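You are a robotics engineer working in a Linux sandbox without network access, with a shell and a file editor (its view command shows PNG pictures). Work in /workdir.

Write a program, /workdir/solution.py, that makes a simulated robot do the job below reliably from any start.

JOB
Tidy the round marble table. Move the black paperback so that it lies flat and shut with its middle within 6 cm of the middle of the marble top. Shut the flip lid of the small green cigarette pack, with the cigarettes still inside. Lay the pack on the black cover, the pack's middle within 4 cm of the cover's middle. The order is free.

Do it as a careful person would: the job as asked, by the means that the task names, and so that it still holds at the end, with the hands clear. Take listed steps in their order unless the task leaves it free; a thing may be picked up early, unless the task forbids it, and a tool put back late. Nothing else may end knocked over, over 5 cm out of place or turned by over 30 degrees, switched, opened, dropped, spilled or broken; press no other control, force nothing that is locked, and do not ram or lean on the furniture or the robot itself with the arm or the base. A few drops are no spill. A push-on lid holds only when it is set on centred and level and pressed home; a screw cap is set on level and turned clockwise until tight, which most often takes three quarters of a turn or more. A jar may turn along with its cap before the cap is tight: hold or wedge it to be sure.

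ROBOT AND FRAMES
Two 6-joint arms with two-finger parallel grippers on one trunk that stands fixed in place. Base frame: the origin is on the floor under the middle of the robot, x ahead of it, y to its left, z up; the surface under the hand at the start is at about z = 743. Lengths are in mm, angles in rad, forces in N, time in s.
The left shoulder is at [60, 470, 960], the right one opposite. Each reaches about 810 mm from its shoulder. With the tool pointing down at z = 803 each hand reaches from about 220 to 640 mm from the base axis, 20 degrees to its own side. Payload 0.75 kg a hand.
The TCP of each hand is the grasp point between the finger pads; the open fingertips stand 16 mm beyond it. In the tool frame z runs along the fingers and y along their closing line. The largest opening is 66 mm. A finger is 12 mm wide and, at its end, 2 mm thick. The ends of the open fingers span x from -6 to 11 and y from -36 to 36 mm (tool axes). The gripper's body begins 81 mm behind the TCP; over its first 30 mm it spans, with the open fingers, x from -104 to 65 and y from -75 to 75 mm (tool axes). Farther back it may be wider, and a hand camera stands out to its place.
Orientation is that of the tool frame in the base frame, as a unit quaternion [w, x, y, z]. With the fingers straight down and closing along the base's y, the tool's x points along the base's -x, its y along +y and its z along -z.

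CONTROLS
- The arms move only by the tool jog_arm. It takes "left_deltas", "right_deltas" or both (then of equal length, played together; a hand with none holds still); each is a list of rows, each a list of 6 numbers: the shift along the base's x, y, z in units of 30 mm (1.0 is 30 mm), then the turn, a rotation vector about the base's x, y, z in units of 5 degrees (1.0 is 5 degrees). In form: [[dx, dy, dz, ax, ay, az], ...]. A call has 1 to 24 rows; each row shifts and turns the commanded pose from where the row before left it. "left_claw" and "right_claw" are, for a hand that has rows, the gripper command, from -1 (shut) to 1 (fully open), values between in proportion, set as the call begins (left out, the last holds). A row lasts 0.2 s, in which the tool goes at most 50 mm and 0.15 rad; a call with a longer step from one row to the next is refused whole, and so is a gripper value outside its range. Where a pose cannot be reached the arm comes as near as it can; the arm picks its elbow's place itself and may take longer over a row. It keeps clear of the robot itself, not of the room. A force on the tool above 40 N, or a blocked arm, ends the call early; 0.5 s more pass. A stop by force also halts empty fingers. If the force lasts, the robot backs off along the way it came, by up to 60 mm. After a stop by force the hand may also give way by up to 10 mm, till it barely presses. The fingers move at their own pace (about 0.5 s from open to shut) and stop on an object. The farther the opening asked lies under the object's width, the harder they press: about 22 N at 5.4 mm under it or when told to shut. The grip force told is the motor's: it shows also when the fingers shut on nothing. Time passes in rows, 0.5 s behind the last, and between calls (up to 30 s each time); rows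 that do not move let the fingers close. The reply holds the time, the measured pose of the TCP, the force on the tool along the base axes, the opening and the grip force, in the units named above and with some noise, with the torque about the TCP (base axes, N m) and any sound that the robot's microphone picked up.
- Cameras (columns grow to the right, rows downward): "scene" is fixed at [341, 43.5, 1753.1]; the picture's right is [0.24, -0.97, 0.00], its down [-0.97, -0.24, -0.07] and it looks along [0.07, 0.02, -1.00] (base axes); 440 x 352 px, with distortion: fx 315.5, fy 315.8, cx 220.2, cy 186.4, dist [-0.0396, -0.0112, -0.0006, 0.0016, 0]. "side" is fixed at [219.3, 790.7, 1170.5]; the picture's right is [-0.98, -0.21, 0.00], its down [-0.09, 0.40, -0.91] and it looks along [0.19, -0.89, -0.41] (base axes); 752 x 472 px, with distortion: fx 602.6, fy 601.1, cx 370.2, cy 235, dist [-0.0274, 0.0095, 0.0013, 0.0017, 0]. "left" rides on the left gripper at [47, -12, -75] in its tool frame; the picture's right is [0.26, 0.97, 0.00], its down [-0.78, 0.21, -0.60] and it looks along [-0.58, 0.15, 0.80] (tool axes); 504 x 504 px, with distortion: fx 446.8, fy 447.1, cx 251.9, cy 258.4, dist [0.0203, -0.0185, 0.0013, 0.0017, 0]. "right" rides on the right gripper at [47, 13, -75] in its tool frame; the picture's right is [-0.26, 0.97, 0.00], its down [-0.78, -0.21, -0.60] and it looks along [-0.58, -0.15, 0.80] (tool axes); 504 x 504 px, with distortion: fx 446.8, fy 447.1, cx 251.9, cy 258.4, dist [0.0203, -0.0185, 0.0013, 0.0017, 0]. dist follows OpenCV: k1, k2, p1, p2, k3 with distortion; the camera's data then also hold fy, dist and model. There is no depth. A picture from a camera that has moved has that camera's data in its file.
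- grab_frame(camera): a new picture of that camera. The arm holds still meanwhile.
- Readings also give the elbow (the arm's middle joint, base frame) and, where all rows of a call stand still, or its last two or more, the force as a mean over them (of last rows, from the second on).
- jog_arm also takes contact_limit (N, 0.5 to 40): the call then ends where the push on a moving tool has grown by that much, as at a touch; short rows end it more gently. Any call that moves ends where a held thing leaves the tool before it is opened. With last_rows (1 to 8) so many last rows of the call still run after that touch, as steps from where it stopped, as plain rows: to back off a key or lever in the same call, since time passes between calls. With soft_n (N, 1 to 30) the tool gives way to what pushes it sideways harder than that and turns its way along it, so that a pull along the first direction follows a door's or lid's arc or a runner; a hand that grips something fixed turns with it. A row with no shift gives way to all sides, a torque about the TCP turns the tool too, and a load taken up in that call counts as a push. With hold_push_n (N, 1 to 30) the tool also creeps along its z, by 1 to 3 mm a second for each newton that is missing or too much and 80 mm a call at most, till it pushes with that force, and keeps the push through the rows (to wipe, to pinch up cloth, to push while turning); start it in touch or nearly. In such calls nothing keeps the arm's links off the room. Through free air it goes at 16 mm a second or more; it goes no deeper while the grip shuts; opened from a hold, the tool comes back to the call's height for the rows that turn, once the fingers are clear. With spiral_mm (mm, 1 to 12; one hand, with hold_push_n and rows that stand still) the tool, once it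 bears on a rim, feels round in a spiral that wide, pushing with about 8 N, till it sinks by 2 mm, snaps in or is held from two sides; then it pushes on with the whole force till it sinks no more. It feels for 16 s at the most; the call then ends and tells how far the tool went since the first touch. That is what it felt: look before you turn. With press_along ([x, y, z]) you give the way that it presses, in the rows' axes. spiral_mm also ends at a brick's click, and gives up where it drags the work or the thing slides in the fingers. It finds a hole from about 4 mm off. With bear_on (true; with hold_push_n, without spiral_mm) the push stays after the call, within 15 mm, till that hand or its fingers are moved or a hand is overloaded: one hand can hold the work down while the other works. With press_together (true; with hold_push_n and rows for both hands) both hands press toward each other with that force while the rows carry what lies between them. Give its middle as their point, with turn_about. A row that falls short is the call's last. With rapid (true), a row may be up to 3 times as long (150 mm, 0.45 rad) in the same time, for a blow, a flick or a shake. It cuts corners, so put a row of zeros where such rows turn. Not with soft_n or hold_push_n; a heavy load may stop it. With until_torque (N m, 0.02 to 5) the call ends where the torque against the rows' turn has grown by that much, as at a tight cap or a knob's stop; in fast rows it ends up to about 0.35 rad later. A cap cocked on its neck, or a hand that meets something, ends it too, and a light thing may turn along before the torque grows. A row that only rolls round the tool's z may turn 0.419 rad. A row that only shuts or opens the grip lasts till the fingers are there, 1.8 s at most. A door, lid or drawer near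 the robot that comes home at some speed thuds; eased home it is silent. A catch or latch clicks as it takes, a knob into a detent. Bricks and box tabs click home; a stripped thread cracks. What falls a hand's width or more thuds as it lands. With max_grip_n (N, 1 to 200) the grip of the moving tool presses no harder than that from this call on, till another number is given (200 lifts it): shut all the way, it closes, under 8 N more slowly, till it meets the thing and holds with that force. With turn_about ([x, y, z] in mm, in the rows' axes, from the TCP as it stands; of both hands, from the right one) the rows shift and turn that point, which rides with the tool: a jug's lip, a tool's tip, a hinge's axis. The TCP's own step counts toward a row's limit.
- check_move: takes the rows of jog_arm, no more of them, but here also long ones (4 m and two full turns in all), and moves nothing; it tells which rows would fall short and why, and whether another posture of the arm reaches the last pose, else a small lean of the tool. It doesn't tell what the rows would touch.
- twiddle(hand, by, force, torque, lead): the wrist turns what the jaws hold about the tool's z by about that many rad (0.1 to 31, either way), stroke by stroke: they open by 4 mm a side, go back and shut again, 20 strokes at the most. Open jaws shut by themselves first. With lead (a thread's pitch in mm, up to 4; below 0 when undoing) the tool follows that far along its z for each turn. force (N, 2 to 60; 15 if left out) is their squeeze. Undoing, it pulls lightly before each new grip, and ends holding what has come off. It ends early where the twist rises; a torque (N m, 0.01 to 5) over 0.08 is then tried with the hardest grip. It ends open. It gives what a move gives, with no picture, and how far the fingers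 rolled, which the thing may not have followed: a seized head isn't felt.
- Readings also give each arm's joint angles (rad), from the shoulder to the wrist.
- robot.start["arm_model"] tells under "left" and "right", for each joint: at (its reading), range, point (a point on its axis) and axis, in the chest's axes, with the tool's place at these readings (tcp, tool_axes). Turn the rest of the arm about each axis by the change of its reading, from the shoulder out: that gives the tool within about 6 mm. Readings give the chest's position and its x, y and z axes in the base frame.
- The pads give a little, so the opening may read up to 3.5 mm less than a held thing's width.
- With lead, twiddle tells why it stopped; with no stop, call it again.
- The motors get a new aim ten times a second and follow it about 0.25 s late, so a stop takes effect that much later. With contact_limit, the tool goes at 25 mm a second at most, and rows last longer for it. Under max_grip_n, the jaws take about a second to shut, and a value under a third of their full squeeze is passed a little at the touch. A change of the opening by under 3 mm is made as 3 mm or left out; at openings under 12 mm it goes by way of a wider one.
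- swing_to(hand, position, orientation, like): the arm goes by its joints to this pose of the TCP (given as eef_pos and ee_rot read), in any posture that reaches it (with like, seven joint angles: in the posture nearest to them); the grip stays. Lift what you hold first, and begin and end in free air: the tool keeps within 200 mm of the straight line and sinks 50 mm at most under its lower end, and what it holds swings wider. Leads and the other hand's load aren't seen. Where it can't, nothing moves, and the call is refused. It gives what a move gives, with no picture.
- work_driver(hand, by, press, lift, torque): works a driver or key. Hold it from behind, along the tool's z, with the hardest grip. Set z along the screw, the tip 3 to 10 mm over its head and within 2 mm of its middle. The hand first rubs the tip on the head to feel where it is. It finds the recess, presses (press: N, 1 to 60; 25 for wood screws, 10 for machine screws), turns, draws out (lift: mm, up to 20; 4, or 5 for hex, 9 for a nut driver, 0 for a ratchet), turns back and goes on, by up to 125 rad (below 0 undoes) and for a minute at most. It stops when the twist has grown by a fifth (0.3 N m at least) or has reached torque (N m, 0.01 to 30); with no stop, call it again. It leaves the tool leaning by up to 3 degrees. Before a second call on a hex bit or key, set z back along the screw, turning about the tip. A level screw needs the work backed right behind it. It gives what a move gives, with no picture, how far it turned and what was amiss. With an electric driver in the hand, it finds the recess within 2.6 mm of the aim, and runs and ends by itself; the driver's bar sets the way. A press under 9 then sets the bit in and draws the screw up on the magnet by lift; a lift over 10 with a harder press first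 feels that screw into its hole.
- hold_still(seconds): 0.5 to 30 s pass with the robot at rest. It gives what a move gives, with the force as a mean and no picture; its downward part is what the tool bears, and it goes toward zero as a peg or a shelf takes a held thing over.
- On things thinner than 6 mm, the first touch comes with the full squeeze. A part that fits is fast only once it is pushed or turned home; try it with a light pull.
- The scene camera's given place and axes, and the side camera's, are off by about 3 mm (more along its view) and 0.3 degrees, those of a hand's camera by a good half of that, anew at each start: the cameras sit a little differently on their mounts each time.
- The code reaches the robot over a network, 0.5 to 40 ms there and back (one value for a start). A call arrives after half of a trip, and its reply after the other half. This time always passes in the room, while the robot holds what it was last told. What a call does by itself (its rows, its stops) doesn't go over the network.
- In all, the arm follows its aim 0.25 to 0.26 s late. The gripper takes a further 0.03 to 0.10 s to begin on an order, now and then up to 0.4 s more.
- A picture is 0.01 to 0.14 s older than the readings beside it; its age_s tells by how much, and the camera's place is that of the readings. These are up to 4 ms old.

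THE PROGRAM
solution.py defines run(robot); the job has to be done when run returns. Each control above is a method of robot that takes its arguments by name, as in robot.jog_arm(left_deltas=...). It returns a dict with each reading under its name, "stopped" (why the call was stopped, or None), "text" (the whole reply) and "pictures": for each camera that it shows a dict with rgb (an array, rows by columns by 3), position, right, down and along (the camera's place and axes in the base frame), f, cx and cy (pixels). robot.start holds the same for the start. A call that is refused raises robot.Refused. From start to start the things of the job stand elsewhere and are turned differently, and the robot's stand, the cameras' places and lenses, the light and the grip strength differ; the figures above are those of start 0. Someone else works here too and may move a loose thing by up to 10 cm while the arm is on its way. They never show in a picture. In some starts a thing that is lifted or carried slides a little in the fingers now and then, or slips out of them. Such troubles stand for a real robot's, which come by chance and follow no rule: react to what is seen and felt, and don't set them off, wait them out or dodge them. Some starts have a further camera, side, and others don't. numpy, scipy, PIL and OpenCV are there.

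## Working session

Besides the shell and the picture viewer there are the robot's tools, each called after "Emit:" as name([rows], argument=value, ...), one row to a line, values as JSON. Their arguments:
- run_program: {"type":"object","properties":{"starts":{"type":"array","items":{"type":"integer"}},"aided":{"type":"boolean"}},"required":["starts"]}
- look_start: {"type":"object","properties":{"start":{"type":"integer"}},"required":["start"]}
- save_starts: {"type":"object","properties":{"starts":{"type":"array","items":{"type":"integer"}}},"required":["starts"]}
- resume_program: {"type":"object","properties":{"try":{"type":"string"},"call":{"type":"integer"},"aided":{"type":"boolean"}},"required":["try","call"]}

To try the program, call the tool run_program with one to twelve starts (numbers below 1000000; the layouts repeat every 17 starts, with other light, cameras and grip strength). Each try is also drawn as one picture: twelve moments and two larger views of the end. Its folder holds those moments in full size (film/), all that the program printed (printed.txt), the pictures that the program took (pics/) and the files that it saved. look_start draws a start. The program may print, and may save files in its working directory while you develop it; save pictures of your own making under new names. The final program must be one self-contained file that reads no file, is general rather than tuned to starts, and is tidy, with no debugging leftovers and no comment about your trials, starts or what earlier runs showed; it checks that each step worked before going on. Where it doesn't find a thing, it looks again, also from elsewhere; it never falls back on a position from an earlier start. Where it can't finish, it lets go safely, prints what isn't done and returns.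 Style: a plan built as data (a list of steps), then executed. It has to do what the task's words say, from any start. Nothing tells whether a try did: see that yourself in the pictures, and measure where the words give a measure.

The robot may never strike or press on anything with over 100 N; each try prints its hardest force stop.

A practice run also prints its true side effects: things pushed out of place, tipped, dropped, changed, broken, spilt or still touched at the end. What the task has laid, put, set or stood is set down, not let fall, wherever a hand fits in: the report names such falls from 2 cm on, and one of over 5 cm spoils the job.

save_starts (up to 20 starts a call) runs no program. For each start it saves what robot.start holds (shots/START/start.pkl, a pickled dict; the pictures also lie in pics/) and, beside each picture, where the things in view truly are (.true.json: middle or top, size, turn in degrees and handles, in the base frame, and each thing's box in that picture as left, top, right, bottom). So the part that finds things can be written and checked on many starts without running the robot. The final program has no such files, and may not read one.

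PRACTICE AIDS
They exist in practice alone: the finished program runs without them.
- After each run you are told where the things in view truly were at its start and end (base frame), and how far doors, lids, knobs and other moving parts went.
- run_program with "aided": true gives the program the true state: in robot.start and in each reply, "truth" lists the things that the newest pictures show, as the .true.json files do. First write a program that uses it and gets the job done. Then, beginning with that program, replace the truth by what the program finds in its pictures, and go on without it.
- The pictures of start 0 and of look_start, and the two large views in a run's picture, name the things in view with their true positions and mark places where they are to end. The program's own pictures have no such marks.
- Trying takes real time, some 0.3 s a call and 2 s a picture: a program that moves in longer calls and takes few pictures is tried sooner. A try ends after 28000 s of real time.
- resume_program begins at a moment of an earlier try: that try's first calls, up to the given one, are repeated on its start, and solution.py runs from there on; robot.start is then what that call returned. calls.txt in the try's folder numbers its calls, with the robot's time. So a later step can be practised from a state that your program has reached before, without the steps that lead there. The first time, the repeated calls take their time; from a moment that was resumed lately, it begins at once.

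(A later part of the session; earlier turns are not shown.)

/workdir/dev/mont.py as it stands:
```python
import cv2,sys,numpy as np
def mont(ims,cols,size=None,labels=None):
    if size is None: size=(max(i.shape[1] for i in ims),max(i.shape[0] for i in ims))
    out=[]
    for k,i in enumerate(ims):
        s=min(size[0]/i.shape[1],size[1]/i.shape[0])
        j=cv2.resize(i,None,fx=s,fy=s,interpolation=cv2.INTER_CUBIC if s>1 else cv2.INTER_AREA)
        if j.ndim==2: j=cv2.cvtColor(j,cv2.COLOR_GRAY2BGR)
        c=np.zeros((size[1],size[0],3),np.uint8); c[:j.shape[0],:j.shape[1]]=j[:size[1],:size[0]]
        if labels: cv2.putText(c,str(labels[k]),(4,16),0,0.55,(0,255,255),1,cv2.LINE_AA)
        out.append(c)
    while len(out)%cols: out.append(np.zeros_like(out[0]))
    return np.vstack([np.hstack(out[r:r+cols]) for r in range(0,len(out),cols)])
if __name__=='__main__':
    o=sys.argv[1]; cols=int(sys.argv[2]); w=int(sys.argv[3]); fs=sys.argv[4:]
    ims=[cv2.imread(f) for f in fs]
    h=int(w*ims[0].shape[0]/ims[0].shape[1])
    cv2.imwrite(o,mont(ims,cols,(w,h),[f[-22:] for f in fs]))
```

View /workdir/view/scenes_a.png

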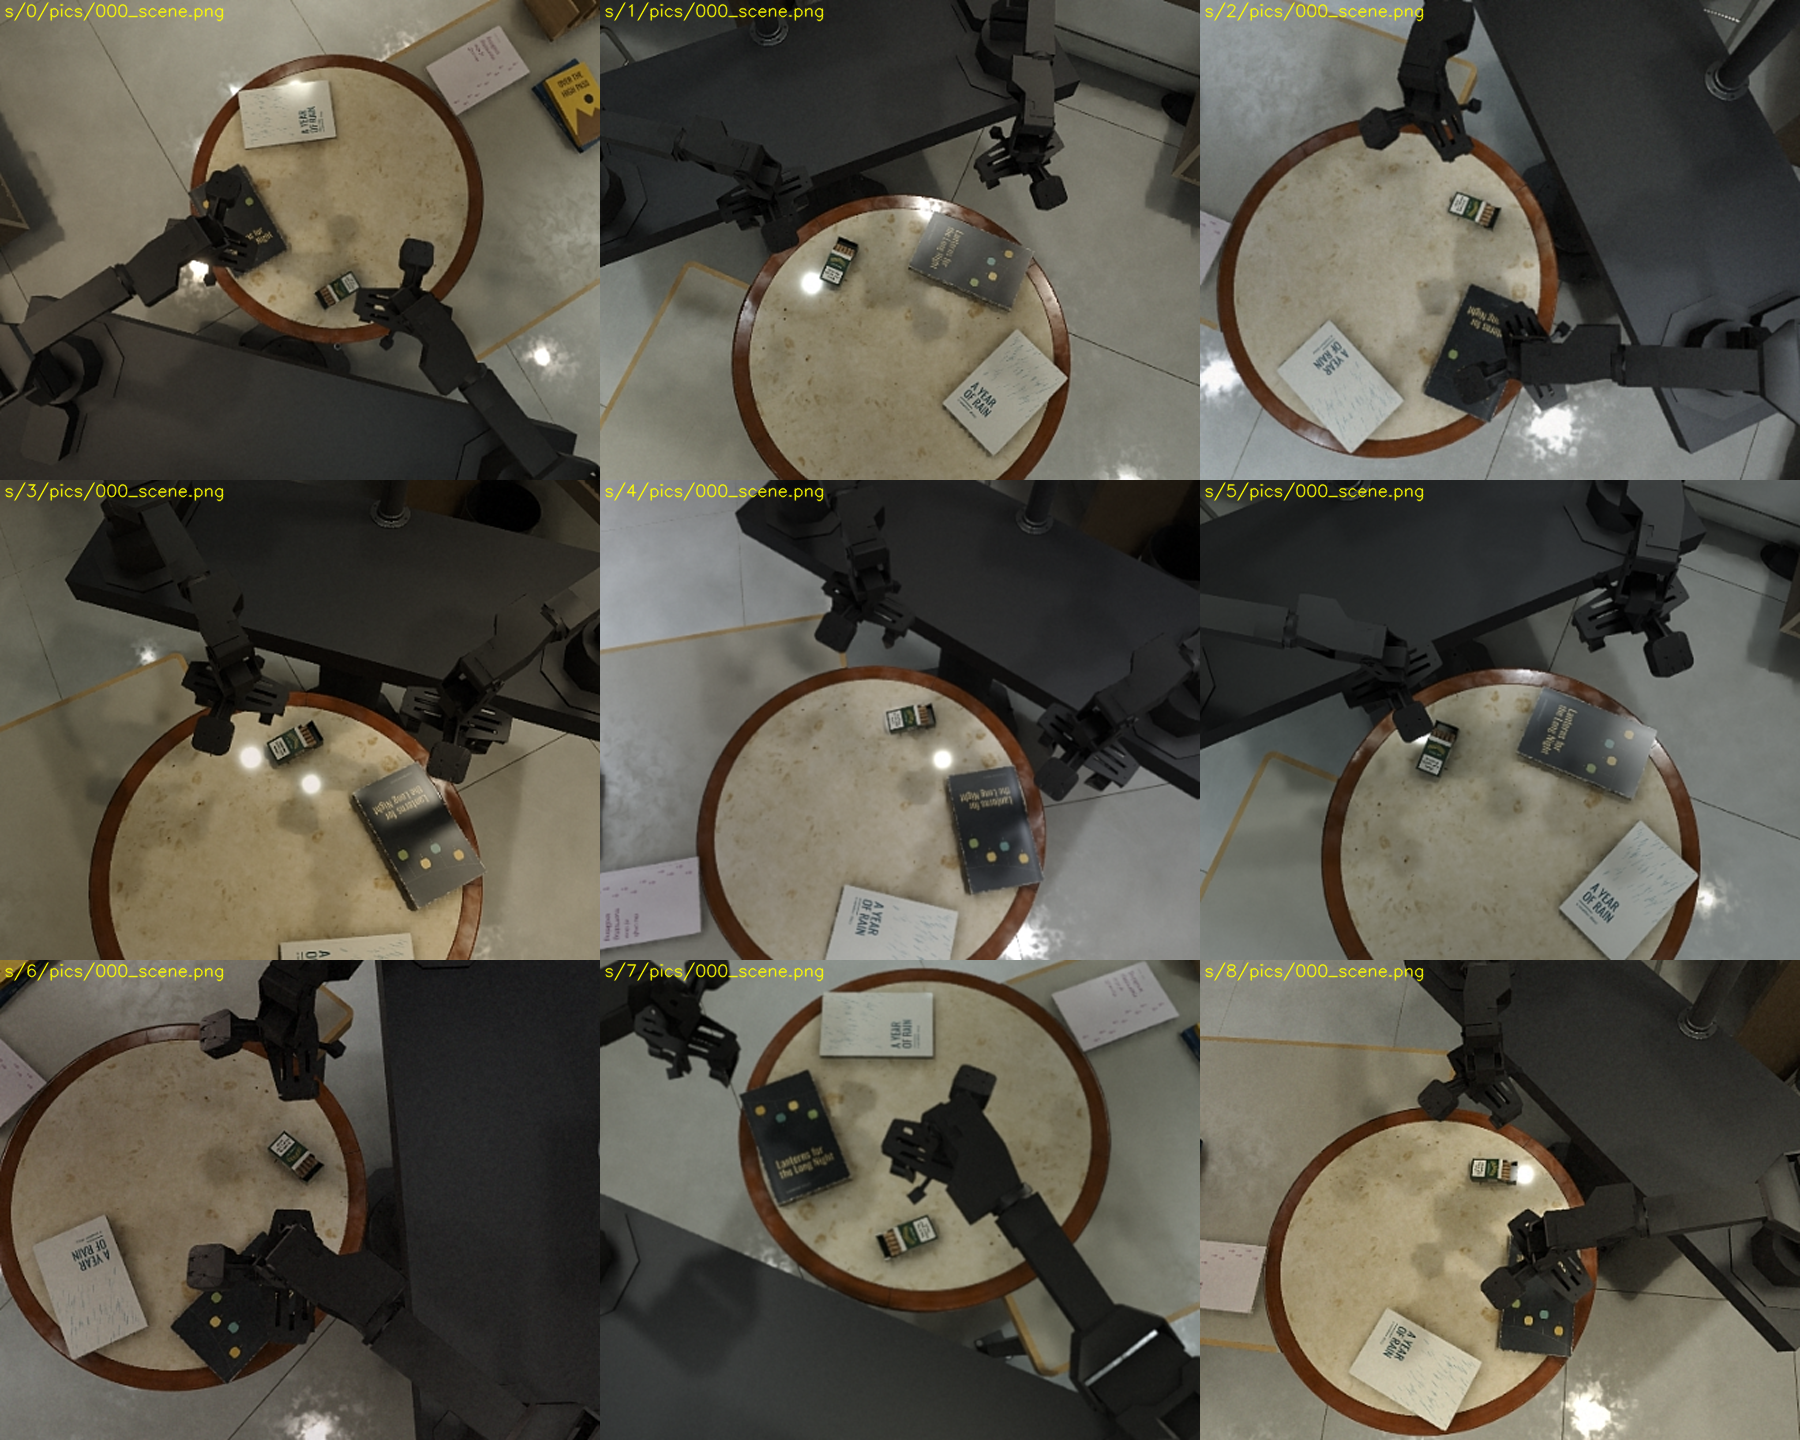

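View /workdir/view/scenes_b.png

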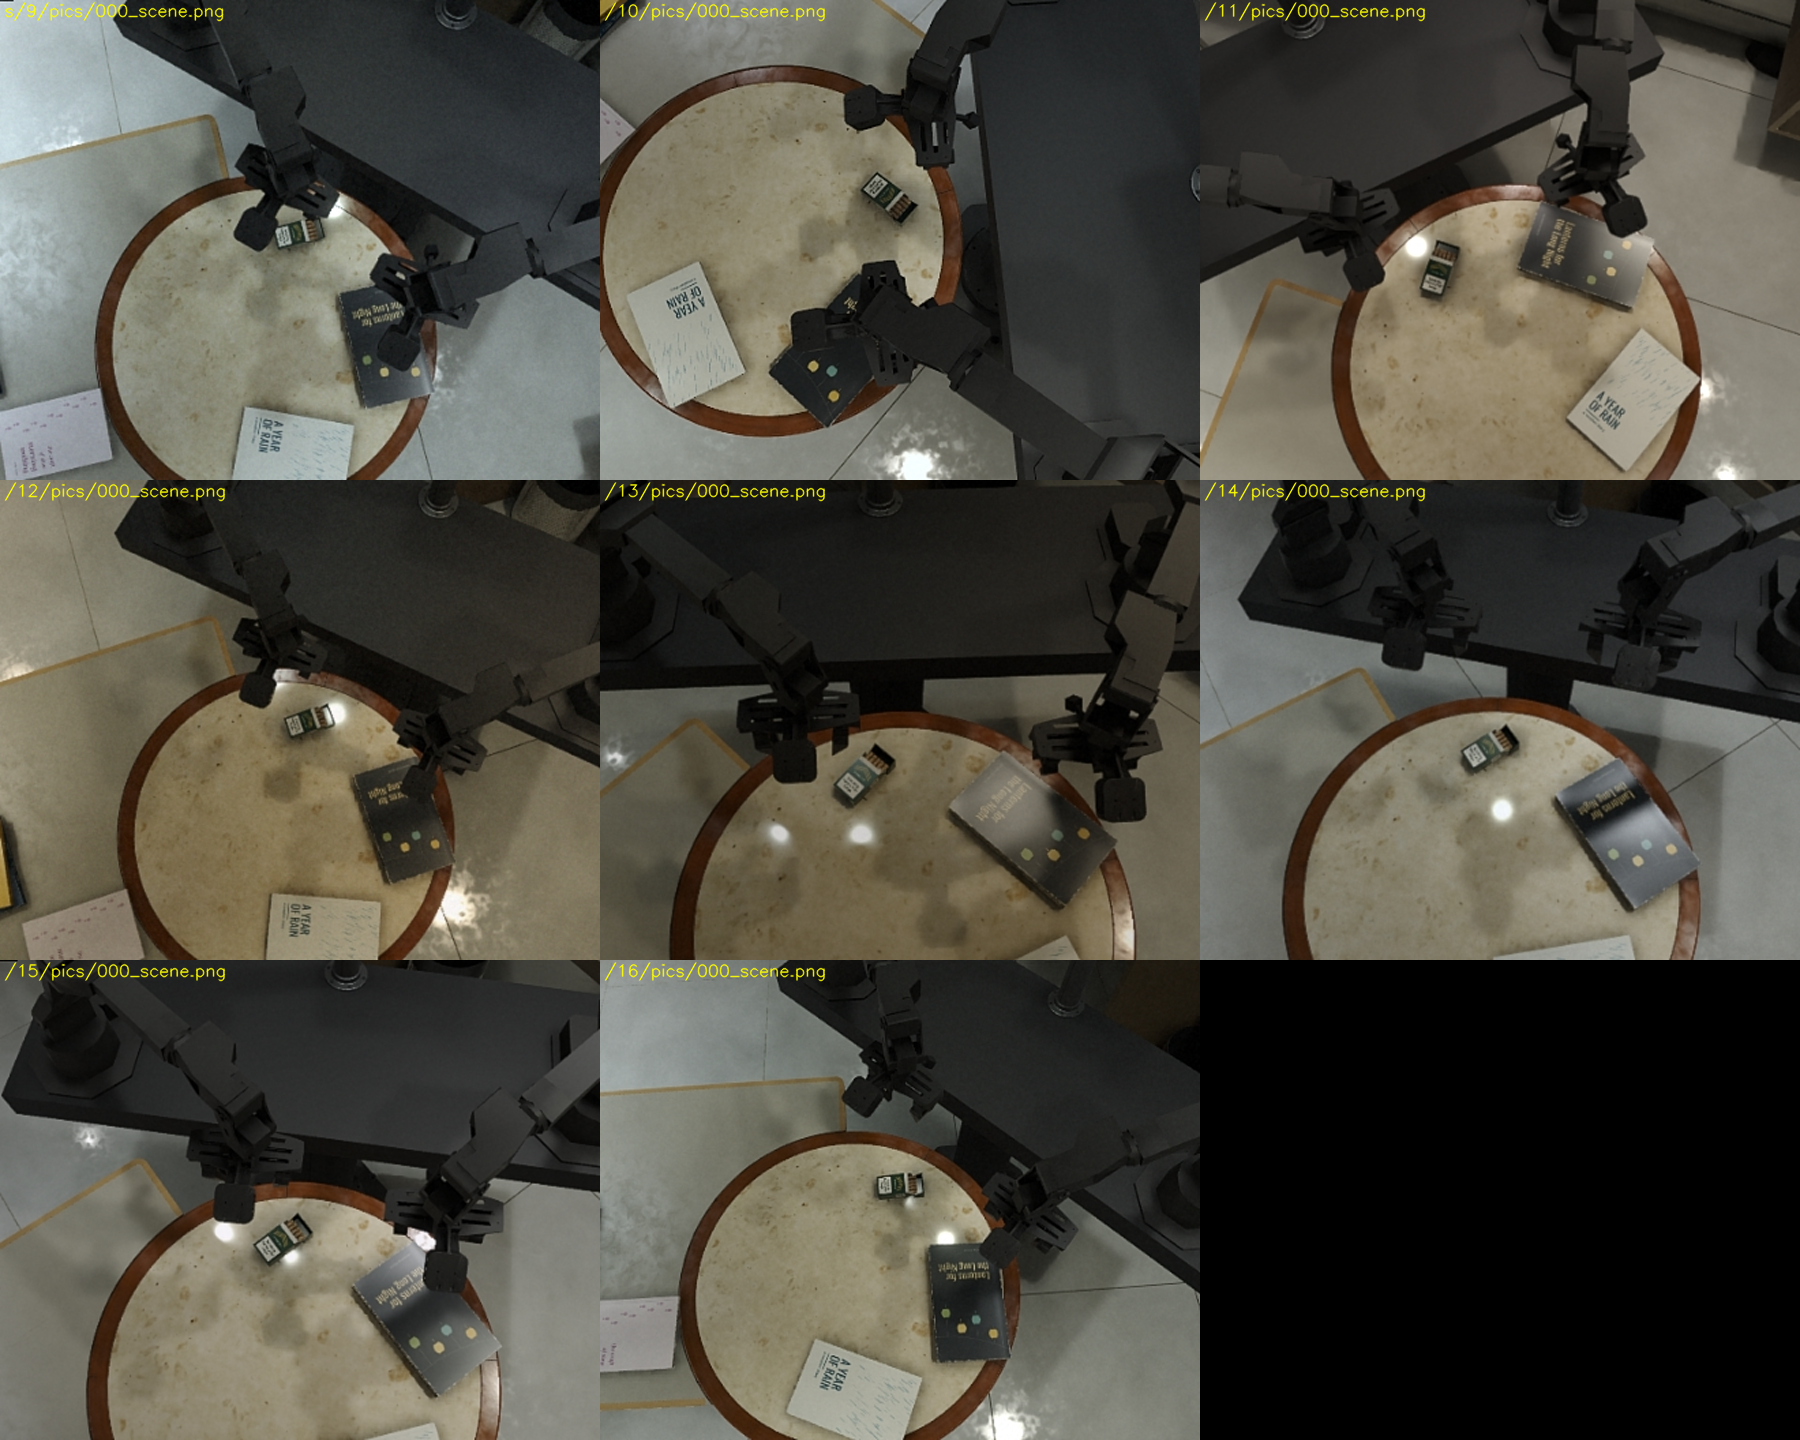

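```bash
cd /workdir; cat > dev/crops.py <<'E'
import cv2,json,sys,numpy as np
sys.path.insert(0,'dev')
from mont import mont
ims=[];lab=[]
for cam in ['side','right','left']:
  for s in range(17):
    T=json.load(open(f'shots/{s}/pics/000_{cam}.true.json'))['things']
    im=cv2.imread(f'shots/{s}/pics/000_{cam}.png')
    b=[t['box'] for t in T if t['name'].startswith('cigarette pack') and 'box' in t]
    if len(b)<2: continue
    b=np.array(b); x0,y0=b[:,:2].min(0); x1,y1=b[:,2:].max(0)
    c=((x0+x1)//2,(y0+y1)//2); r=int(max(x1-x0,y1-y0)*.65)
    cr=im[max(0,c[1]-r):c[1]+r,max(0,c[0]-r):c[0]+r]
    cr=(255*(cr/255.)**0.65).astype(np.uint8)
    ims.append(cr); lab.append(f'{cam}{s}')
cv2.imwrite('view/packs.png',mont(ims,6,(300,300),lab))
E
python3 dev/crops.py
```

```text
(no output)
```

View /workdir/view/packs.png

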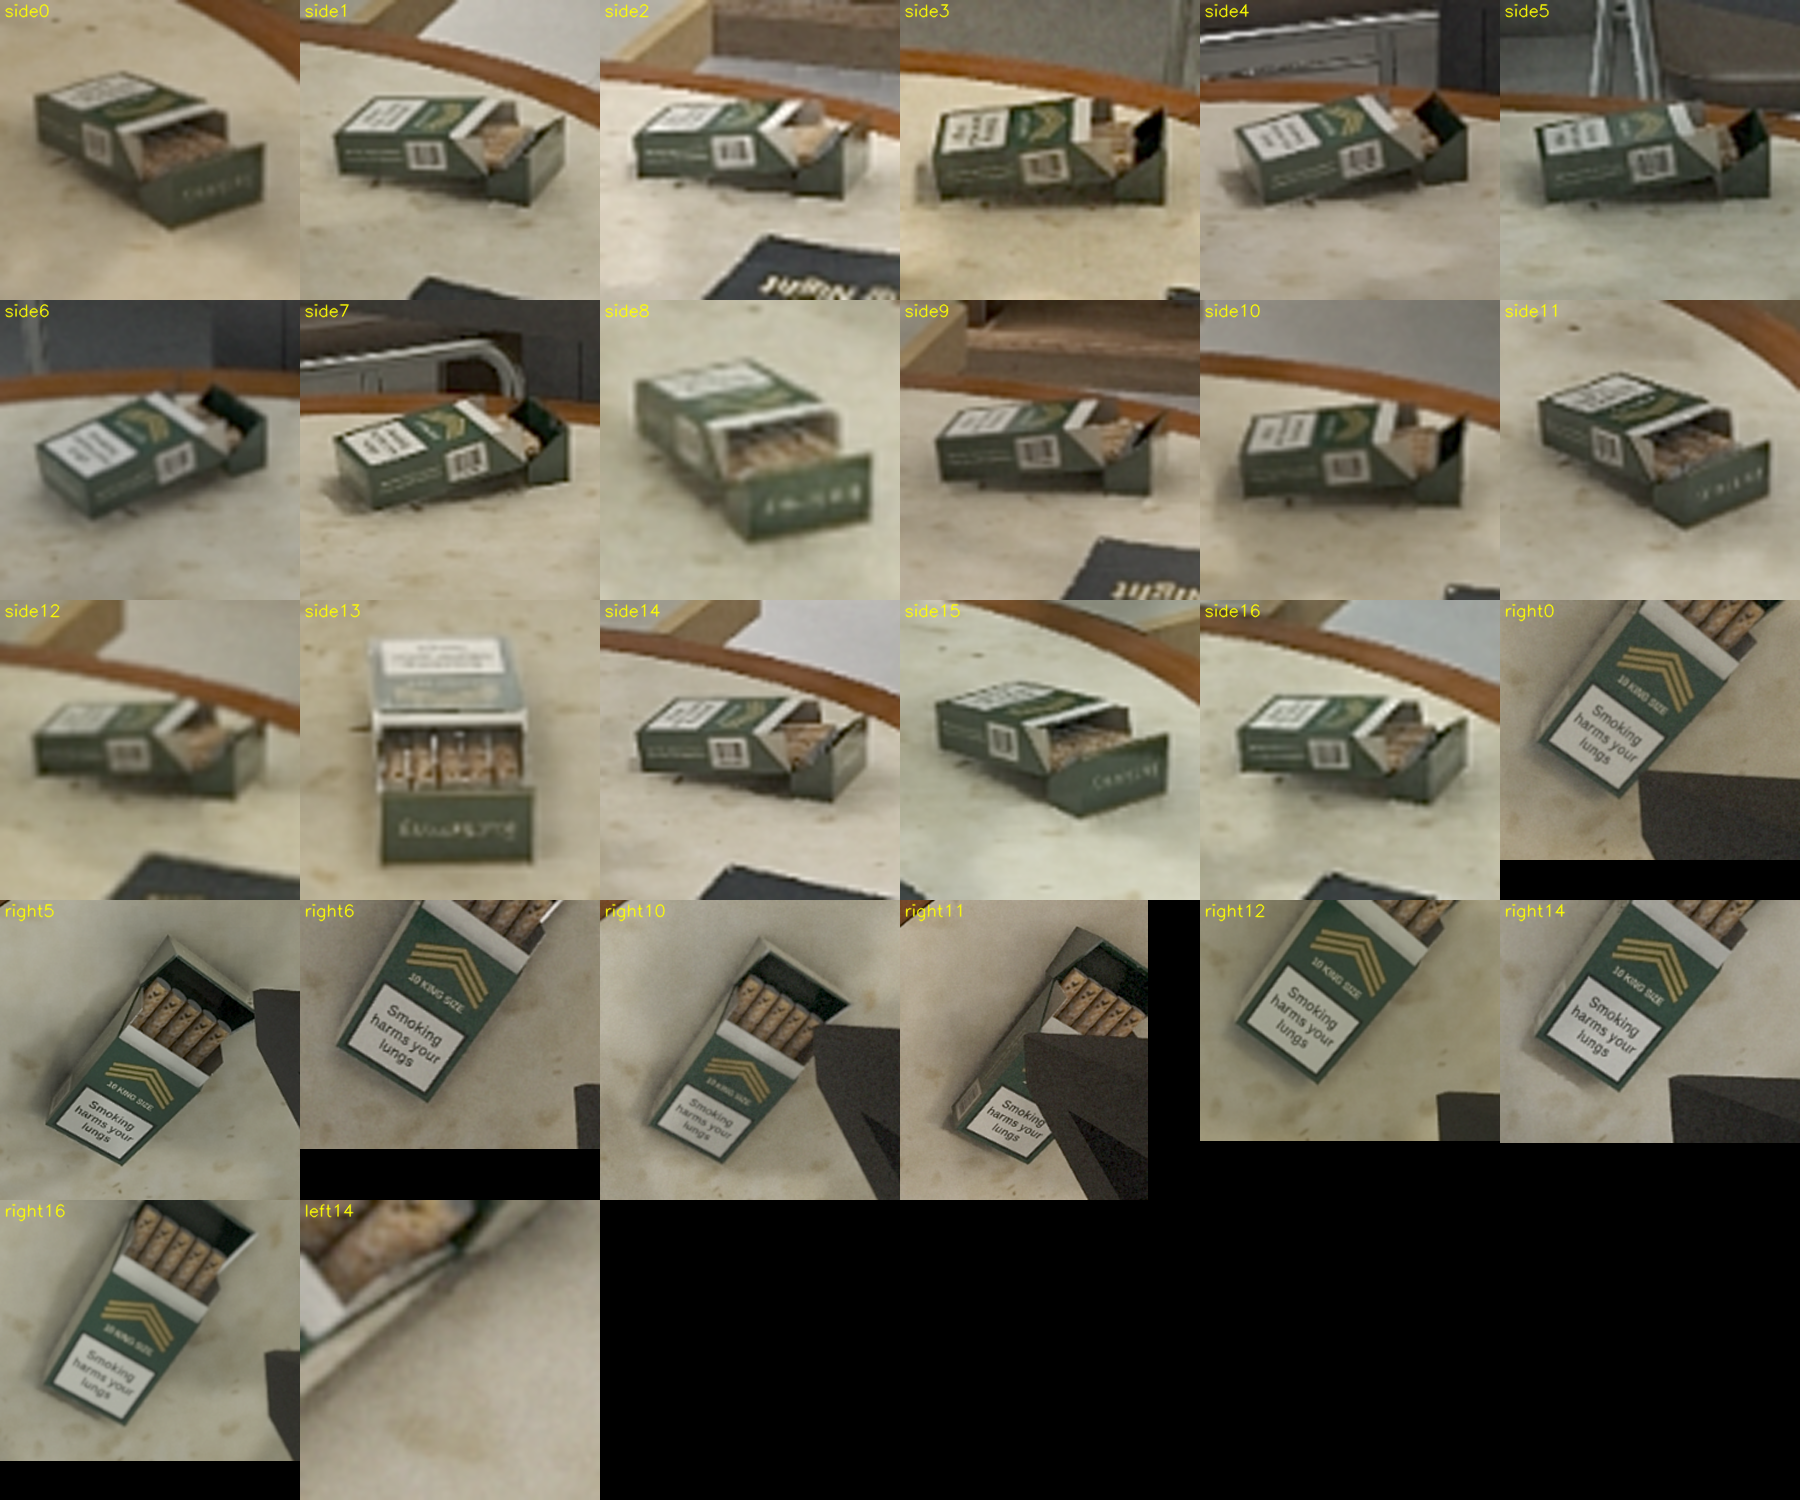

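```bash
cd /workdir; cat > dev/base.py <<'E'
import json, pickle
import numpy as np
import cv2
from scipy.spatial.transform import Rotation as Rot
np.set_printoptions(precision=1, suppress=True, linewidth=200)

def unit(v):
    v=np.asarray(v,float); return v/np.linalg.norm(v)
def tool_rot(yaw, lean=0.0):
    """fingers down, leaning toward the heading yaw (deg); camera on the side behind"""
    base=np.diag([-1.,1,-1])
    return Rot.from_euler('z',yaw,degrees=True).as_matrix()@Rot.from_euler('y',-lean,degrees=True).as_matrix()@base
class Bot:
    def __init__(s,robot):
        s.r=robot; s.last=robot.start; s.truth={}; s.note(robot.start); s.log=[]
    def note(s,rep):
        for t in rep.get('truth',[]) if isinstance(rep.get('truth',[]),list) else rep['truth']['things']:
            s.truth[t['name']]=t
        if 'left_eef_pos' in rep: s.last=rep
        return rep
    def pose(s,h):
        q=s.last[h+'_ee_rot']
        return np.array(s.last[h+'_eef_pos'],float), Rot.from_quat([q[1],q[2],q[3],q[0]]).as_matrix()
    def show(s,h,tag=''):
        p,R=s.pose(h); l=s.last
        print(f"{tag:14s} t={l['clock']:.1f} p={p} z={np.round(R[:,2]*100)} F={l[h+'_force']} w={l[h+'_width']} g={l[h+'_finger_force']} stop={l['stopped']} pics={list(l.get('pictures',{}))}")
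    def jog(s,h,d,rv=(0,0,0),n=None,claw=None,step=30.,still=0,**kw):
        d=np.asarray(d,float); rv=np.asarray(rv,float)
        if n is None: n=int(max(1,np.ceil(np.linalg.norm(d)/step),np.ceil(np.linalg.norm(rv)/0.12)))
        row=list(d/n/30)+list(np.degrees(rv)/n/5)
        rows=[[float(x) for x in row]]*n+[[0.]*6]*still
        while rows:
            a={h+'_deltas':rows[:24]}; rows=rows[24:]
            if claw is not None: a[h+'_claw']=claw
            rep=s.note(s.r.jog_arm(**a,**kw))
            if rep['stopped']: break
        return rep
    def goto(s,h,p,R=None,tries=1,**kw):
        for _ in range(tries):
            p0,R0=s.pose(h)
            rv=Rot.from_matrix(R@R0.T).as_rotvec() if R is not None else np.zeros(3)
            rep=s.jog(h,np.asarray(p,float)-p0,rv,**kw)
        return rep
    def grab(s,cam,tag=''):
        rep=s.note(s.r.grab_frame(camera=cam))
        pic=rep['pictures'][cam]
        s.log.append(dict(tag=tag,cam=cam,pic=pic,truth=dict(s.truth),read={k:v for k,v in s.last.items() if k not in('pictures','text','truth','arm_model')}))
        return pic
    def save(s):
        pickle.dump(s.log,open('log.pkl','wb'))
    def tr(s,tag=''):
        T=s.truth
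        k=T.get('cigarette pack',{}); l=T.get('cigarette pack lid',{}); b=T.get('black paperback book',{})
        print(f"  TRUTH {tag} pack {k.get('centre')} yaw {k.get('yaw')} tilt {k.get('tilt')} lid {l.get('now')} book {b.get('centre')} yaw {b.get('yaw')} tilt {b.get('tilt')} cover {T.get('cover of the black paperback book',{}).get('now')}")
E
cat > dev/e1.py <<'E'
def run(robot):
    b=Bot(robot); h='left'
    print(type(robot.start.get('truth')), [m for m in dir(robot) if not m.startswith('_')])
    b.show(h,'start')
    r=b.jog(h,[0,0,0]); b.show(h,'zero'); print(r['text']); print(list(r))
    r=b.jog(h,[0,0,0]); b.show(h,'zero')
    r=b.jog(h,[0,0,30]); b.show(h,'up30')
    r=b.jog(h,[0,0,0]); b.show(h,'zero')
    r=b.jog(h,[0,0,-30]); b.show(h,'down30')
    b.goto('right',[300,-420,1000]); b.show('right','park')
    r=robot.grab_frame(camera='scene'); print(r['text']); print(list(r))
    r=robot.check_move(left_deltas=[[5,-5,-5,0,0,0],[2,-2,0,0,0,0]]); print(r['text']); print({k:v for k,v in r.items() if k not in('text','pictures','truth')})
    c=np.array([359,-48,759.])
    u=unit([1,-1,0])
    for lean,hh in [(15,120),(15,60),(25,50)]:
        R=tool_rot(-45,lean)
        p=c-R[:,2]*hh
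        for i in range(3):
            b.goto(h,p,R); b.show(h,f'to{lean},{hh}'); print('    err',b.pose(h)[0]-p, np.degrees(Rot.from_matrix(b.pose(h)[1]@R.T).as_rotvec()))
        b.grab('left'); 
    b.grab('side'); b.grab('scene'); b.tr()
    b.goto(h,[450,40,860],tool_rot(-50,15),tries=2,claw=-1); b.show(h,'over')
    b.goto(h,[450,40,790],tool_rot(-50,15),tries=2,claw=-1); b.show(h,'over')
    r=b.jog(h,[0,0,-60],n=12,contact_limit=4); b.show(h,'touch'); print(r['text'])
    b.grab('side'); b.grab('left')
    r=b.jog(h,[0,0,0],n=3); b.show(h,'still')
    for i in range(5):
        r=b.jog(h,[0,0,-3],n=1,still=2); b.show(h,'press')
    b.grab('side')
    for i in range(6):
        r=b.jog(h,[0,0,5],n=1,still=2); b.show(h,'rise')
    b.save()
E
cat dev/base.py dev/e1.py > solution.py
```

```text
(no output)
```

Emit:
run_program(starts=[0], aided=true)

```text
start 0: the program ran to its end; ended at 35 s after 42 calls; force stops 0; side effects: none; picture: runs/002_start0/film.png
truly, at the start (base frame, mm): black paperback book middle [451.0, 223.0, 748.0], turned -46.0 degrees; round marble top top [572.0, 13.0, 743.0], turned 45.0 degrees; cigarette pack lid middle [322.0, -11.0, 752.0], turned to 98.9 degrees (shut 0.0, open 150.0); cigarette pack middle [359.0, -48.0, 759.0], turned 45.0 degrees; cigarette middle [344.0, -57.0, 755.0], turned 45.0 degrees; cover of the black paperback book middle [451.0, 223.0, 763.0], turned to -0.0 degrees (shut 0.0, open 180.0); cigarette middle [350.0, -51.0, 755.0], turned 45.0 degrees; cigarette middle [356.0, -45.0, 755.0], turned 45.0 degrees; front half of the black paperback book middle [451.0, 223.0, 758.0], turned to -0.0 degrees (shut 0.0, open 180.0); cigarette middle [362.0, -39.0, 755.0],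 turned 45.0 degrees; cigarette middle [368.0, -33.0, 755.0], turned 45.0 degrees; cover of the white paperback book middle [729.0, 175.0, 754.0], turned to -0.0 degrees (shut 0.0, open 180.0); front half of the white paperback book middle [729.0, 175.0, 751.0], turned to -0.0 degrees (shut 0.0, open 180.0); white paperback book middle [729.0, 175.0, 746.0], turned 22.0 degrees
truly, at the end (base frame, mm): black paperback book middle [451.0, 223.0, 748.0], turned -46.0 degrees; round marble top top [572.0, 13.0, 743.0], turned 45.0 degrees; cigarette pack lid middle [322.0, -11.0, 752.0], turned to 98.9 degrees (shut 0.0, open 150.0); cigarette pack middle [359.0, -48.0, 759.0], turned 45.0 degrees; cigarette middle [368.0, -33.0, 755.0], turned 45.0 degrees; cigarette middle [362.0, -39.0, 755.0], turned 45.0 degrees; cigarette middle [356.0, -45.0, 755.0], turned 45.0 degrees; cigarette middle [350.0, -51.0, 755.0], turned 45.0 degrees; cigarette middle [344.0, -57.0, 755.0], turned 45.0 degrees; cover of the black paperback book middle [451.0, 223.0, 763.0], turned to -0.0 degrees (shut 0.0, open 180.0); front half of the black paperback book middle [451.0, 223.0, 758.0], turned to -0.0 degrees (shut 0.0, open 180.0); cover of the white paperback book middle [729.0, 175.0, 754.0], turned to -0.0 degrees (shut 0.0, open 180.0); front half of the white paperback book middle [729.0, 175.0, 751.0], turned to -0.0 degrees (shut 0.0, open 180.0); white paperback book middle [729.0, 175.0, 746.0], turned 22.0 degrees
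truly, parts that move: cigarette pack lid turns from 0 (shut) to 150 (open) degrees: 98.9 at the start, 98.9 to 98.9 on the way, 98.9 at the end; cover of the black paperback book turns from 0 (shut) to 180 (open) degrees: -0 at the start, -0 to -0 on the way, -0 at the end; front half of the black paperback book turns from 0 (shut) to 180 (open) degrees: -0 at the start, -0 to -0 on the way, -0 at the end; cover of the white paperback book turns from 0 (shut) to 180 (open) degrees: -0 at the start, -0 to -0 on the way, -0 at the end; front half of the white paperback book turns from 0 (shut) to 180 (open) degrees: -0 at the start, -0 to -0 on the way, -0 at the end
=[ 17. -19. -97.] F=[2.1, -2.3, -3.1] w=0.0 g=17.2 stop=stopped in row 5 (left hand): the force on the tool changed by as much as was asked; the commanded pose now lies on the row's line, as far along as the tool got pics=[]
clock: 21.2
left_eef_pos: [450.6, 41.0, 770.0]
left_ee_rot: [0.118, 0.419, 0.899, -0.052]
left_force: [2.1, -2.3, -3.1]
left_torque: [-0.32, -0.21, 0.01]
left_width: 0.0
left_finger_force: 17.2
left_joint angles: [0.831, 0.866, 0.0, 1.215, 0.007, 0.805, -0.047]
left_elbow: [240.1, 273.1, 1108.9]
right_eef_pos: [300.0, -418.4, 1003.6]
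right_ee_rot: [-0.008, 0.0, 1.0, 0.001]
right_force: [-1.0, -1.2, -1.7]
right_torque: [0.13, -0.3, -0.02]
right_width: 65.9
right_finger_force: 0.1
right_joint angles: [0.208, -0.346, 0.0, 2.114, 0.005, 1.389, 0.206]
right_elbow: [14.8, -478.8, 1261.9]
left joints allow a turn about the tool's z of: [2.967, -2.967]
chest position: [-0.2, 0.1, 960.0]
chest axes: [[1.0, 0.0, 0.0], [0.0, 1.0, 0.0], [0.0, 0.0, 1.0]]
stopped in row 5 (left hand): the force on the tool changed by as much as was asked; the commanded pose now lies on the row's line, as far along as the tool got
still          t=22.5 p=[450.6  41.  770.1] z=[ 17. -19. -97.] F=[1.8, -1.0, -1.9] w=0.0 g=17.1 stop=None pics=[]
press          t=23.6 p=[450.5  41.  770.1] z=[ 17. -19. -97.] F=[6.3, -5.8, 0.0] w=0.0 g=17.2 stop=None pics=[]
press          t=24.8 p=[450.9  40.5 770.2] z=[ 17. -19. -97.] F=[5.5, -5.0, 0.5] w=0.0 g=17.1 stop=None pics=[]
press          t=25.9 p=[451.7  39.8 770.4] z=[ 18. -20. -96.] F=[3.9, -3.9, 2.5] w=0.0 g=17.2 stop=None pics=[]
press          t=27.0 p=[452.4  38.8 770.5] z=[ 18. -20. -96.] F=[2.6, -2.5, 3.4] w=0.0 g=17.3 stop=None pics=[]
press          t=28.2 p=[452.8  38.3 770.1] z=[ 18. -21. -96.] F=[-0.6, 2.2, 5.3] w=0.0 g=17.0 stop=None pics=[]
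rise           t=29.4 p=[452.2  38.8 769.5] z=[ 18. -20. -96.] F=[-2.7, 4.0, 1.5] w=0.0 g=16.9 stop=None pics=[]
rise           t=30.5 p=[451.   40.2 769. ] z=[ 18. -20. -96.] F=[3.7, -2.9, -1.2] w=0.0 g=16.8 stop=None pics=[]
rise           t=31.6 p=[449.4  41.9 768.4] z=[ 17. -19. -97.] F=[1.7, -2.9, -2.6] w=0.0 g=17.1 stop=None pics=[]
rise           t=32.8 p=[448.3  43.  768.2] z=[ 16. -18. -97.] F=[4.6, -5.7, -6.5] w=0.0 g=16.7 stop=None pics=[]
rise           t=33.9 p=[447.2  44.5 768.3] z=[ 15. -18. -97.] F=[7.0, -7.3, -8.8] w=0.0 g=17.1 stop=None pics=[]
rise           t=35.0 p=[446.4  45.2 771.3] z=[ 15. -17. -97.] F=[-0.3, 1.1, -8.2] w=0.0 g=17.2 stop=None pics=[]
```

```bash
cd /workdir; ls runs/002_start0 runs/002_start0/*/; head -c 6500 runs/002_start0/printed.txt; head -20 runs/002_start0/calls.txt | cut -c1-200
```

```text
runs/002_start0:
calls.txt
film
film.png
log.pkl
pics
printed.txt
solution.py

runs/002_start0/film/:
00_0s.png
01_6s.png
02_6s.png
03_7s.png
04_12s.png
05_15s.png
06_15s.png
07_21s.png
08_27s.png
09_33s.png
10_33s.png
11_35s.png

runs/002_start0/pics/:
000_left.json
000_left.png
000_right.json
000_right.png
000_scene.json
000_scene.png
000_side.json
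000_side.png
008_scene.json
008_scene.png
013_left.json
013_left.png
018_left.json
018_left.png
022_left.json
022_left.png
023_side.json
023_side.png
024_scene.json
024_scene.png
031_side.json
031_side.png
032_left.json
032_left.png
040_side.json
040_side.png
<class 'list'> ['Refused', 'start']
start          t=0.0 p=[367.5 199.8 982.3] z=[  -1.    1. -100.] F=[-0.9, 0.8, 0.6] w=65.9 g=0.0 stop=None pics=['scene', 'right', 'left', 'side']
zero           t=0.8 p=[367.4 199.7 982.3] z=[  -1.    1. -100.] F=[-2.3, 1.1, -1.4] w=65.9 g=0.0 stop=None pics=[]
clock: 0.8
left_eef_pos: [367.4, 199.7, 982.3]
left_ee_rot: [-0.003, 0.001, 1.0, 0.003]
left_force: [-2.3, 1.1, -1.4]
left_mean force: [-2.42, 1.45, -1.63]
left_torque: [-0.06, -0.22, -0.02]
left_width: 65.9
left_finger_force: 0.0
left_joint angles: [0.721, 0.199, 0.0, 1.574, 0.0, 1.379, 0.719]
left_elbow: [148.2, 392.2, 1242.0]
right_eef_pos: [334.8, -114.8, 978.2]
right_ee_rot: [-0.004, 0.0, 1.0, -0.004]
right_force: [1.6, 3.0, 1.9]
right_mean force: [1.69, 2.42, 1.41]
right_torque: [-0.31, 0.2, 0.01]
right_width: 65.9
right_finger_force: 0.0
right_joint angles: [0.913, 0.335, 0.0, 1.389, 0.002, 1.431, 0.911]
right_elbow: [154.9, -348.0, 1224.0]
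left joints allow a turn about the tool's z of: [3.665, -2.269]
chest position: [-0.2, 0.1, 960.0]
chest axes: [[1.0, 0.0, 0.0], [0.0, 1.0, 0.0], [0.0, 0.0, 1.0]]
['stopped', 'text', 'clock', 'left_eef_pos', 'left_ee_rot', 'left_force', 'left_mean force', 'left_torque', 'left_width', 'left_finger_force', 'left_joint angles', 'left_elbow', 'right_eef_pos', 'right_ee_rot', 'right_force', 'right_mean force', 'right_torque', 'right_width', 'right_finger_force', 'right_joint angles', 'right_elbow', "left joints allow a turn about the tool's z of", 'chest position', 'chest axes', 'truth', 'pictures']
zero           t=1.5 p=[367.4 199.7 982.3] z=[  -1.    1. -100.] F=[-2.9, 1.8, -1.2] w=65.9 g=0.1 stop=None pics=[]
up30           t=2.3 p=[ 367.   199.9 1003.5] z=[  -2.    2. -100.] F=[-2.0, 1.4, -6.7] w=65.9 g=0.1 stop=None pics=[]
zero           t=3.0 p=[ 367.3  199.9 1004.4] z=[  -2.    2. -100.] F=[-2.1, 1.4, -7.7] w=65.9 g=0.1 stop=None pics=[]
down30         t=3.7 p=[367.2 199.7 984.8] z=[  -1.    1. -100.] F=[6.2, -5.1, 3.4] w=65.9 g=0.1 stop=None pics=[]
park           t=6.5 p=[ 301.9 -416.3 1004.9] z=[  -1.    0. -100.] F=[11.3, 4.0, 2.5] w=65.9 g=0.0 stop=None pics=[]
taken
['stopped', 'text', 'taken', 'truth', 'pictures']
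left hand would fall short: row 1, 2 (row 1: joint 2 at its end (1 is at the shoulder); short by 25.0 mm and 0.0 rad; no clear posture reaches the last pose from here)
{'stopped': None, 'left hand would fall short': 'row 1, 2 (row 1: joint 2 at its end (1 is at the shoulder); short by 25.0 mm and 0.0 rad; no clear posture reaches the last pose from here)'}
to15,120       t=8.9 p=[335.6 -21.5 873.4] z=[ 18. -18. -97.] F=[-7.8, 15.1, 1.6] w=65.9 g=0.1 stop=None pics=[]
    err [-1.4  4.5 -1.5] [-0.1  0.5  0.5]
to15,120       t=9.6 p=[338.8 -28.  875.4] z=[ 18. -19. -96.] F=[-8.8, 18.9, -0.8] w=65.9 g=0.1 stop=None pics=[]
    err [ 1.8 -2.   0.5] [-0.2 -0.1 -0.5]
to15,120       t=10.4 p=[337.9 -28.  874.3] z=[ 18. -19. -97.] F=[2.9, -5.9, 4.1] w=65.9 g=0.0 stop=None pics=[]
    err [ 0.9 -2.  -0.6] [-0.1 -0.  -0.1]
to15,60        t=11.3 p=[342.8 -34.1 817.7] z=[ 18. -17. -97.] F=[-9.5, 15.6, 3.7] w=65.9 g=0.1 stop=None pics=[]
    err [-5.2  2.9  0.7] [ 0.6  0.1 -0.4]
to15,60        t=12.1 p=[348.7 -37.2 817. ] z=[ 18. -19. -97.] F=[-8.8, 17.7, 3.3] w=65.9 g=0.1 stop=None pics=[]
    err [ 0.7 -0.2  0. ] [-0.3  0.1  0.1]
to15,60        t=12.8 p=[349.4 -37.7 816.6] z=[ 18. -19. -96.] F=[-7.5, 13.1, 4.0] w=65.9 g=0.1 stop=None pics=[]
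    err [ 1.4 -0.7 -0.4] [-0.3 -0.1  0. ]
to25,50        t=13.8 p=[344.  -27.7 782. ] z=[ 28. -26. -92.] F=[9.5, -18.0, -7.7] w=65.9 g=0.0 stop=None pics=[]
    err [ -0.1   5.4 -22.3] [2.1 1.1 0.5]
to25,50        t=14.6 p=[346.1 -33.  803.4] z=[ 30. -30. -91.] F=[9.2, -18.6, -6.6] w=65.9 g=0.3 stop=None pics=[]
    err [ 2.   0.1 -0.9] [-0.  0. -0.]
to25,50        t=15.3 p=[343.3 -34.4 804.6] z=[ 30. -30. -91.] F=[8.5, -18.7, -6.7] w=65.9 g=0.1 stop=None pics=[]
    err [-0.8 -1.3  0.3] [-0.1 -0.1 -0.2]
  TRUTH  pack [359.0, -48.0, 759.0] yaw 45.0 tilt 9 lid 98.9 book [451.0, 223.0, 748.0] yaw -46.0 tilt 0 cover -0.0
over           t=17.8 p=[450.3  37.6 872.9] z=[ 18. -21. -96.] F=[2.6, -2.7, 5.7] w=0.0 g=17.0 stop=None pics=[]
over           t=19.7 p=[450.4  40.4 788.9] z=[ 17. -19. -97.] F=[3.0, -3.9, 4.3] w=0.0 g=16.9 stop=None pics=[]
touch          t=21.2 p=[450.6  41.  770. ] z=[ 17. -19. -97.] F=[2.1, -2.3, -3.1] w=0.0 g=17.2 stop=stopped in row 5 (left hand): the force on the tool changed by as much as was asked; the commanded pose now lies on the row's line, as far along as the tool got pics=[]
clock: 21.2
left_eef_pos: [450.6, 41.0, 770.0]
left_ee_rot: [0.118, 0.419, 0.899, -0.052]
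left_force: [2.1, -2.3, -3.1]
left_torque: [-0.32, -0.21, 0.01]
left_width: 0.0
left_finger_force: 17.2
left_joint angles: [0.831, 0.866, 0.0, 1.215, 0.007, 0.805, -0.047]
left_elbow: [240.1, 273.1, 1108.9]
right_eef_pos: [300.0, -418.4, 1003.6]
right_ee_rot: [-0.008, 0.0, 1.0, 0.001]
right_force: [-1.0, -1.2, -1.7]
right_torque: [0.13, -0.3, -0.02]
right_width: 65.9
right_finger_force: 0.1
right_joint angles: [0.208, -0.346, 0.0, 2.114, 0.005, 1.389, 0.206]
right_elbow: [14.8, -478.8, 1261.9]
left joints allow a turn about the tool's z of: [2.967, -2.967]
chest position: [-0.2, 0.1, 960.0]
chest axes: [[1.0, 0.0, 0.0], [0.0, 1.0, 0.0], [0.0, 0.0, 1.0]]
stopped in row 5 (left hand): the force on the tool changed by as much as was asked; the commanded pose now lies on the row's line, as far along as the tool got
still          t=22.5 p=[450.6  41.  770.1] z=[ 17. -19. -97.] F=[1.8, -1.0, -1.9] w=0.0 g=17.1 stop=None pics=[]
press          t=23.6 p=[450.5  41.  770.1] z=[ 17. -19. -97.] F=[6.3, -5.8, 0.0] w=0.0 g=17.2 stop=None pics=[]
press          t=24.8 p=[450.9  40.5 770.2] z=[ 17. -19. -97.] F=[5.5, -5.0, 0.5] w=0.0 g=17.1 stop=None pics=[]
press          t=25.9 p=[451.7  39.8 770.4] z=[ 18. -20. -96.] F=[3.9, -3.9, 2.5] w=0.0 g=17.2 stop=None pics=[]
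press          t=27.0 p=[452.4  38.8 770.5] z=[ 18. -20. -96.] F=[2.6, -2.5, 3.4] w=0.0 g=17.3 stop=None pics=[]
press          t=28.2 p=[452.8  38.3 770.1] z=[ 18. -21. -96.] F=[-0.6, 2.2, 5.3] w=0.0 g=17.0 stop=None pics=[]
rise           t=29.4 p=[452.2  38.8 769.5] z=[ 18. -20. -96.] F=[-2.7, 4.0, 1.5] w=0.0 g=16.9 stop=None pics=[]
rise           t=30.5 p=[451.   40.2 769. ] z=[ 18. -20. -96.] F=[3.7, -2.9, -1.2] w=0.0 g=16.8 stop=None pics=[]
rise           t=31.6 p=[449.4  41.9 768.4] z=[ 17. -19. -97.] F=[1.7, -2.9, -2.6] w=0.0 g=17.1 stop=None pi1 0.8 s jog_arm
2 1.5 s jog_arm
3 2.3 s jog_arm
4 3.0 s jog_arm
5 3.7 s jog_arm
6 6.5 s jog_arm
7 6.5 s grab_frame
8 6.6 s check_move
9 8.9 s jog_arm
10 9.6 s jog_arm
11 10.4 s jog_arm
12 10.4 s grab_frame
13 11.3 s jog_arm
14 12.1 s jog_arm
15 12.8 s jog_arm
16 12.9 s grab_frame
17 13.8 s jog_arm
18 14.6 s jog_arm
19 15.3 s jog_arm
20 15.3 s grab_frame
```

View /workdir/runs/002_start0/film.png

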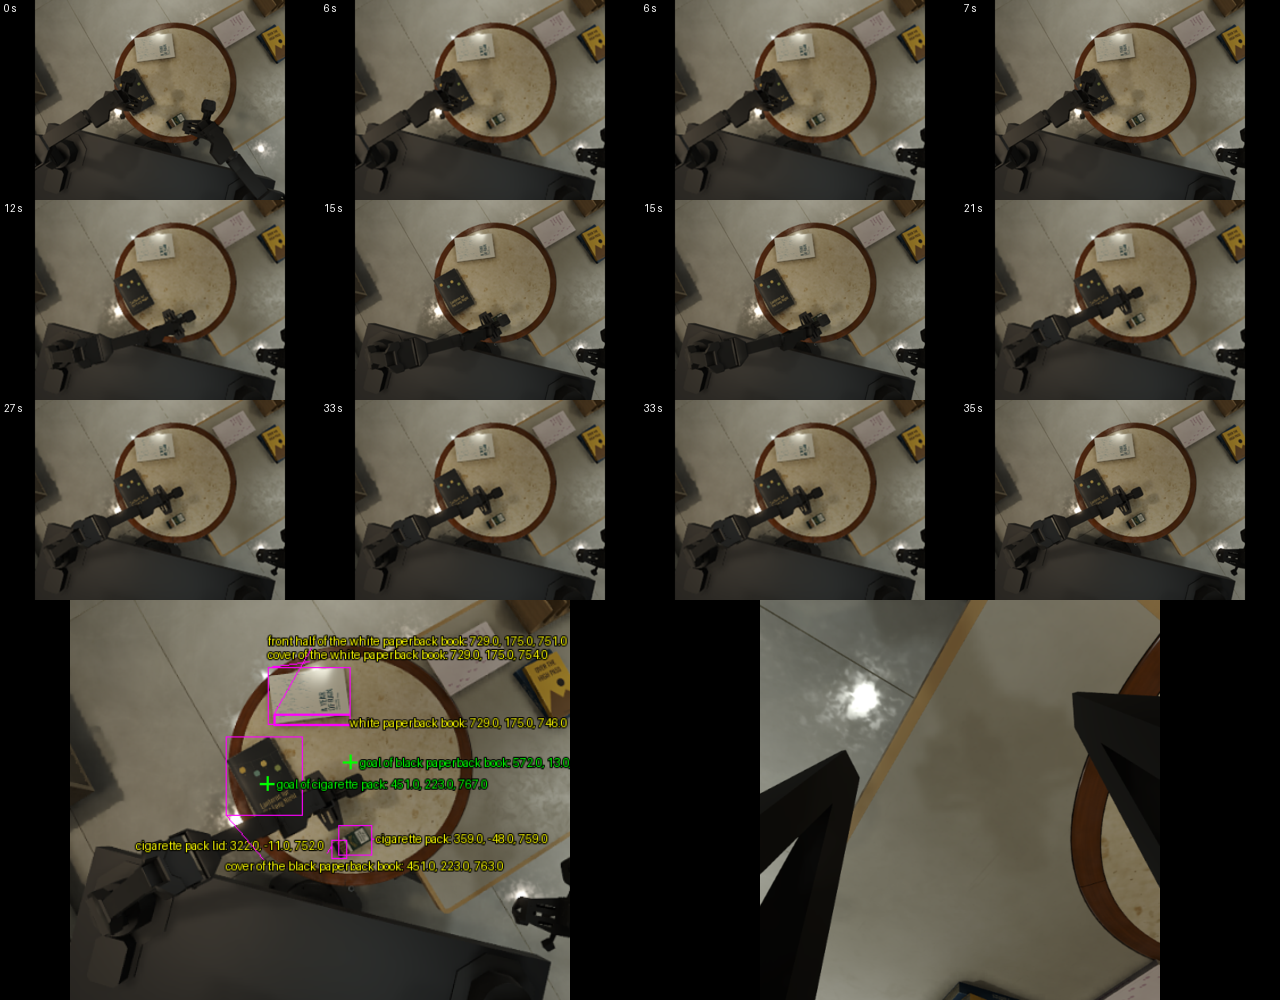

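```bash
cd /workdir; r=runs/002_start0/pics; python3 dev/mont.py view/a.png 3 600 $r/013_left.png $r/018_left.png $r/022_left.png $r/032_left.png $r/023_side.png $r/031_side.png
```

```text
(no output)
```

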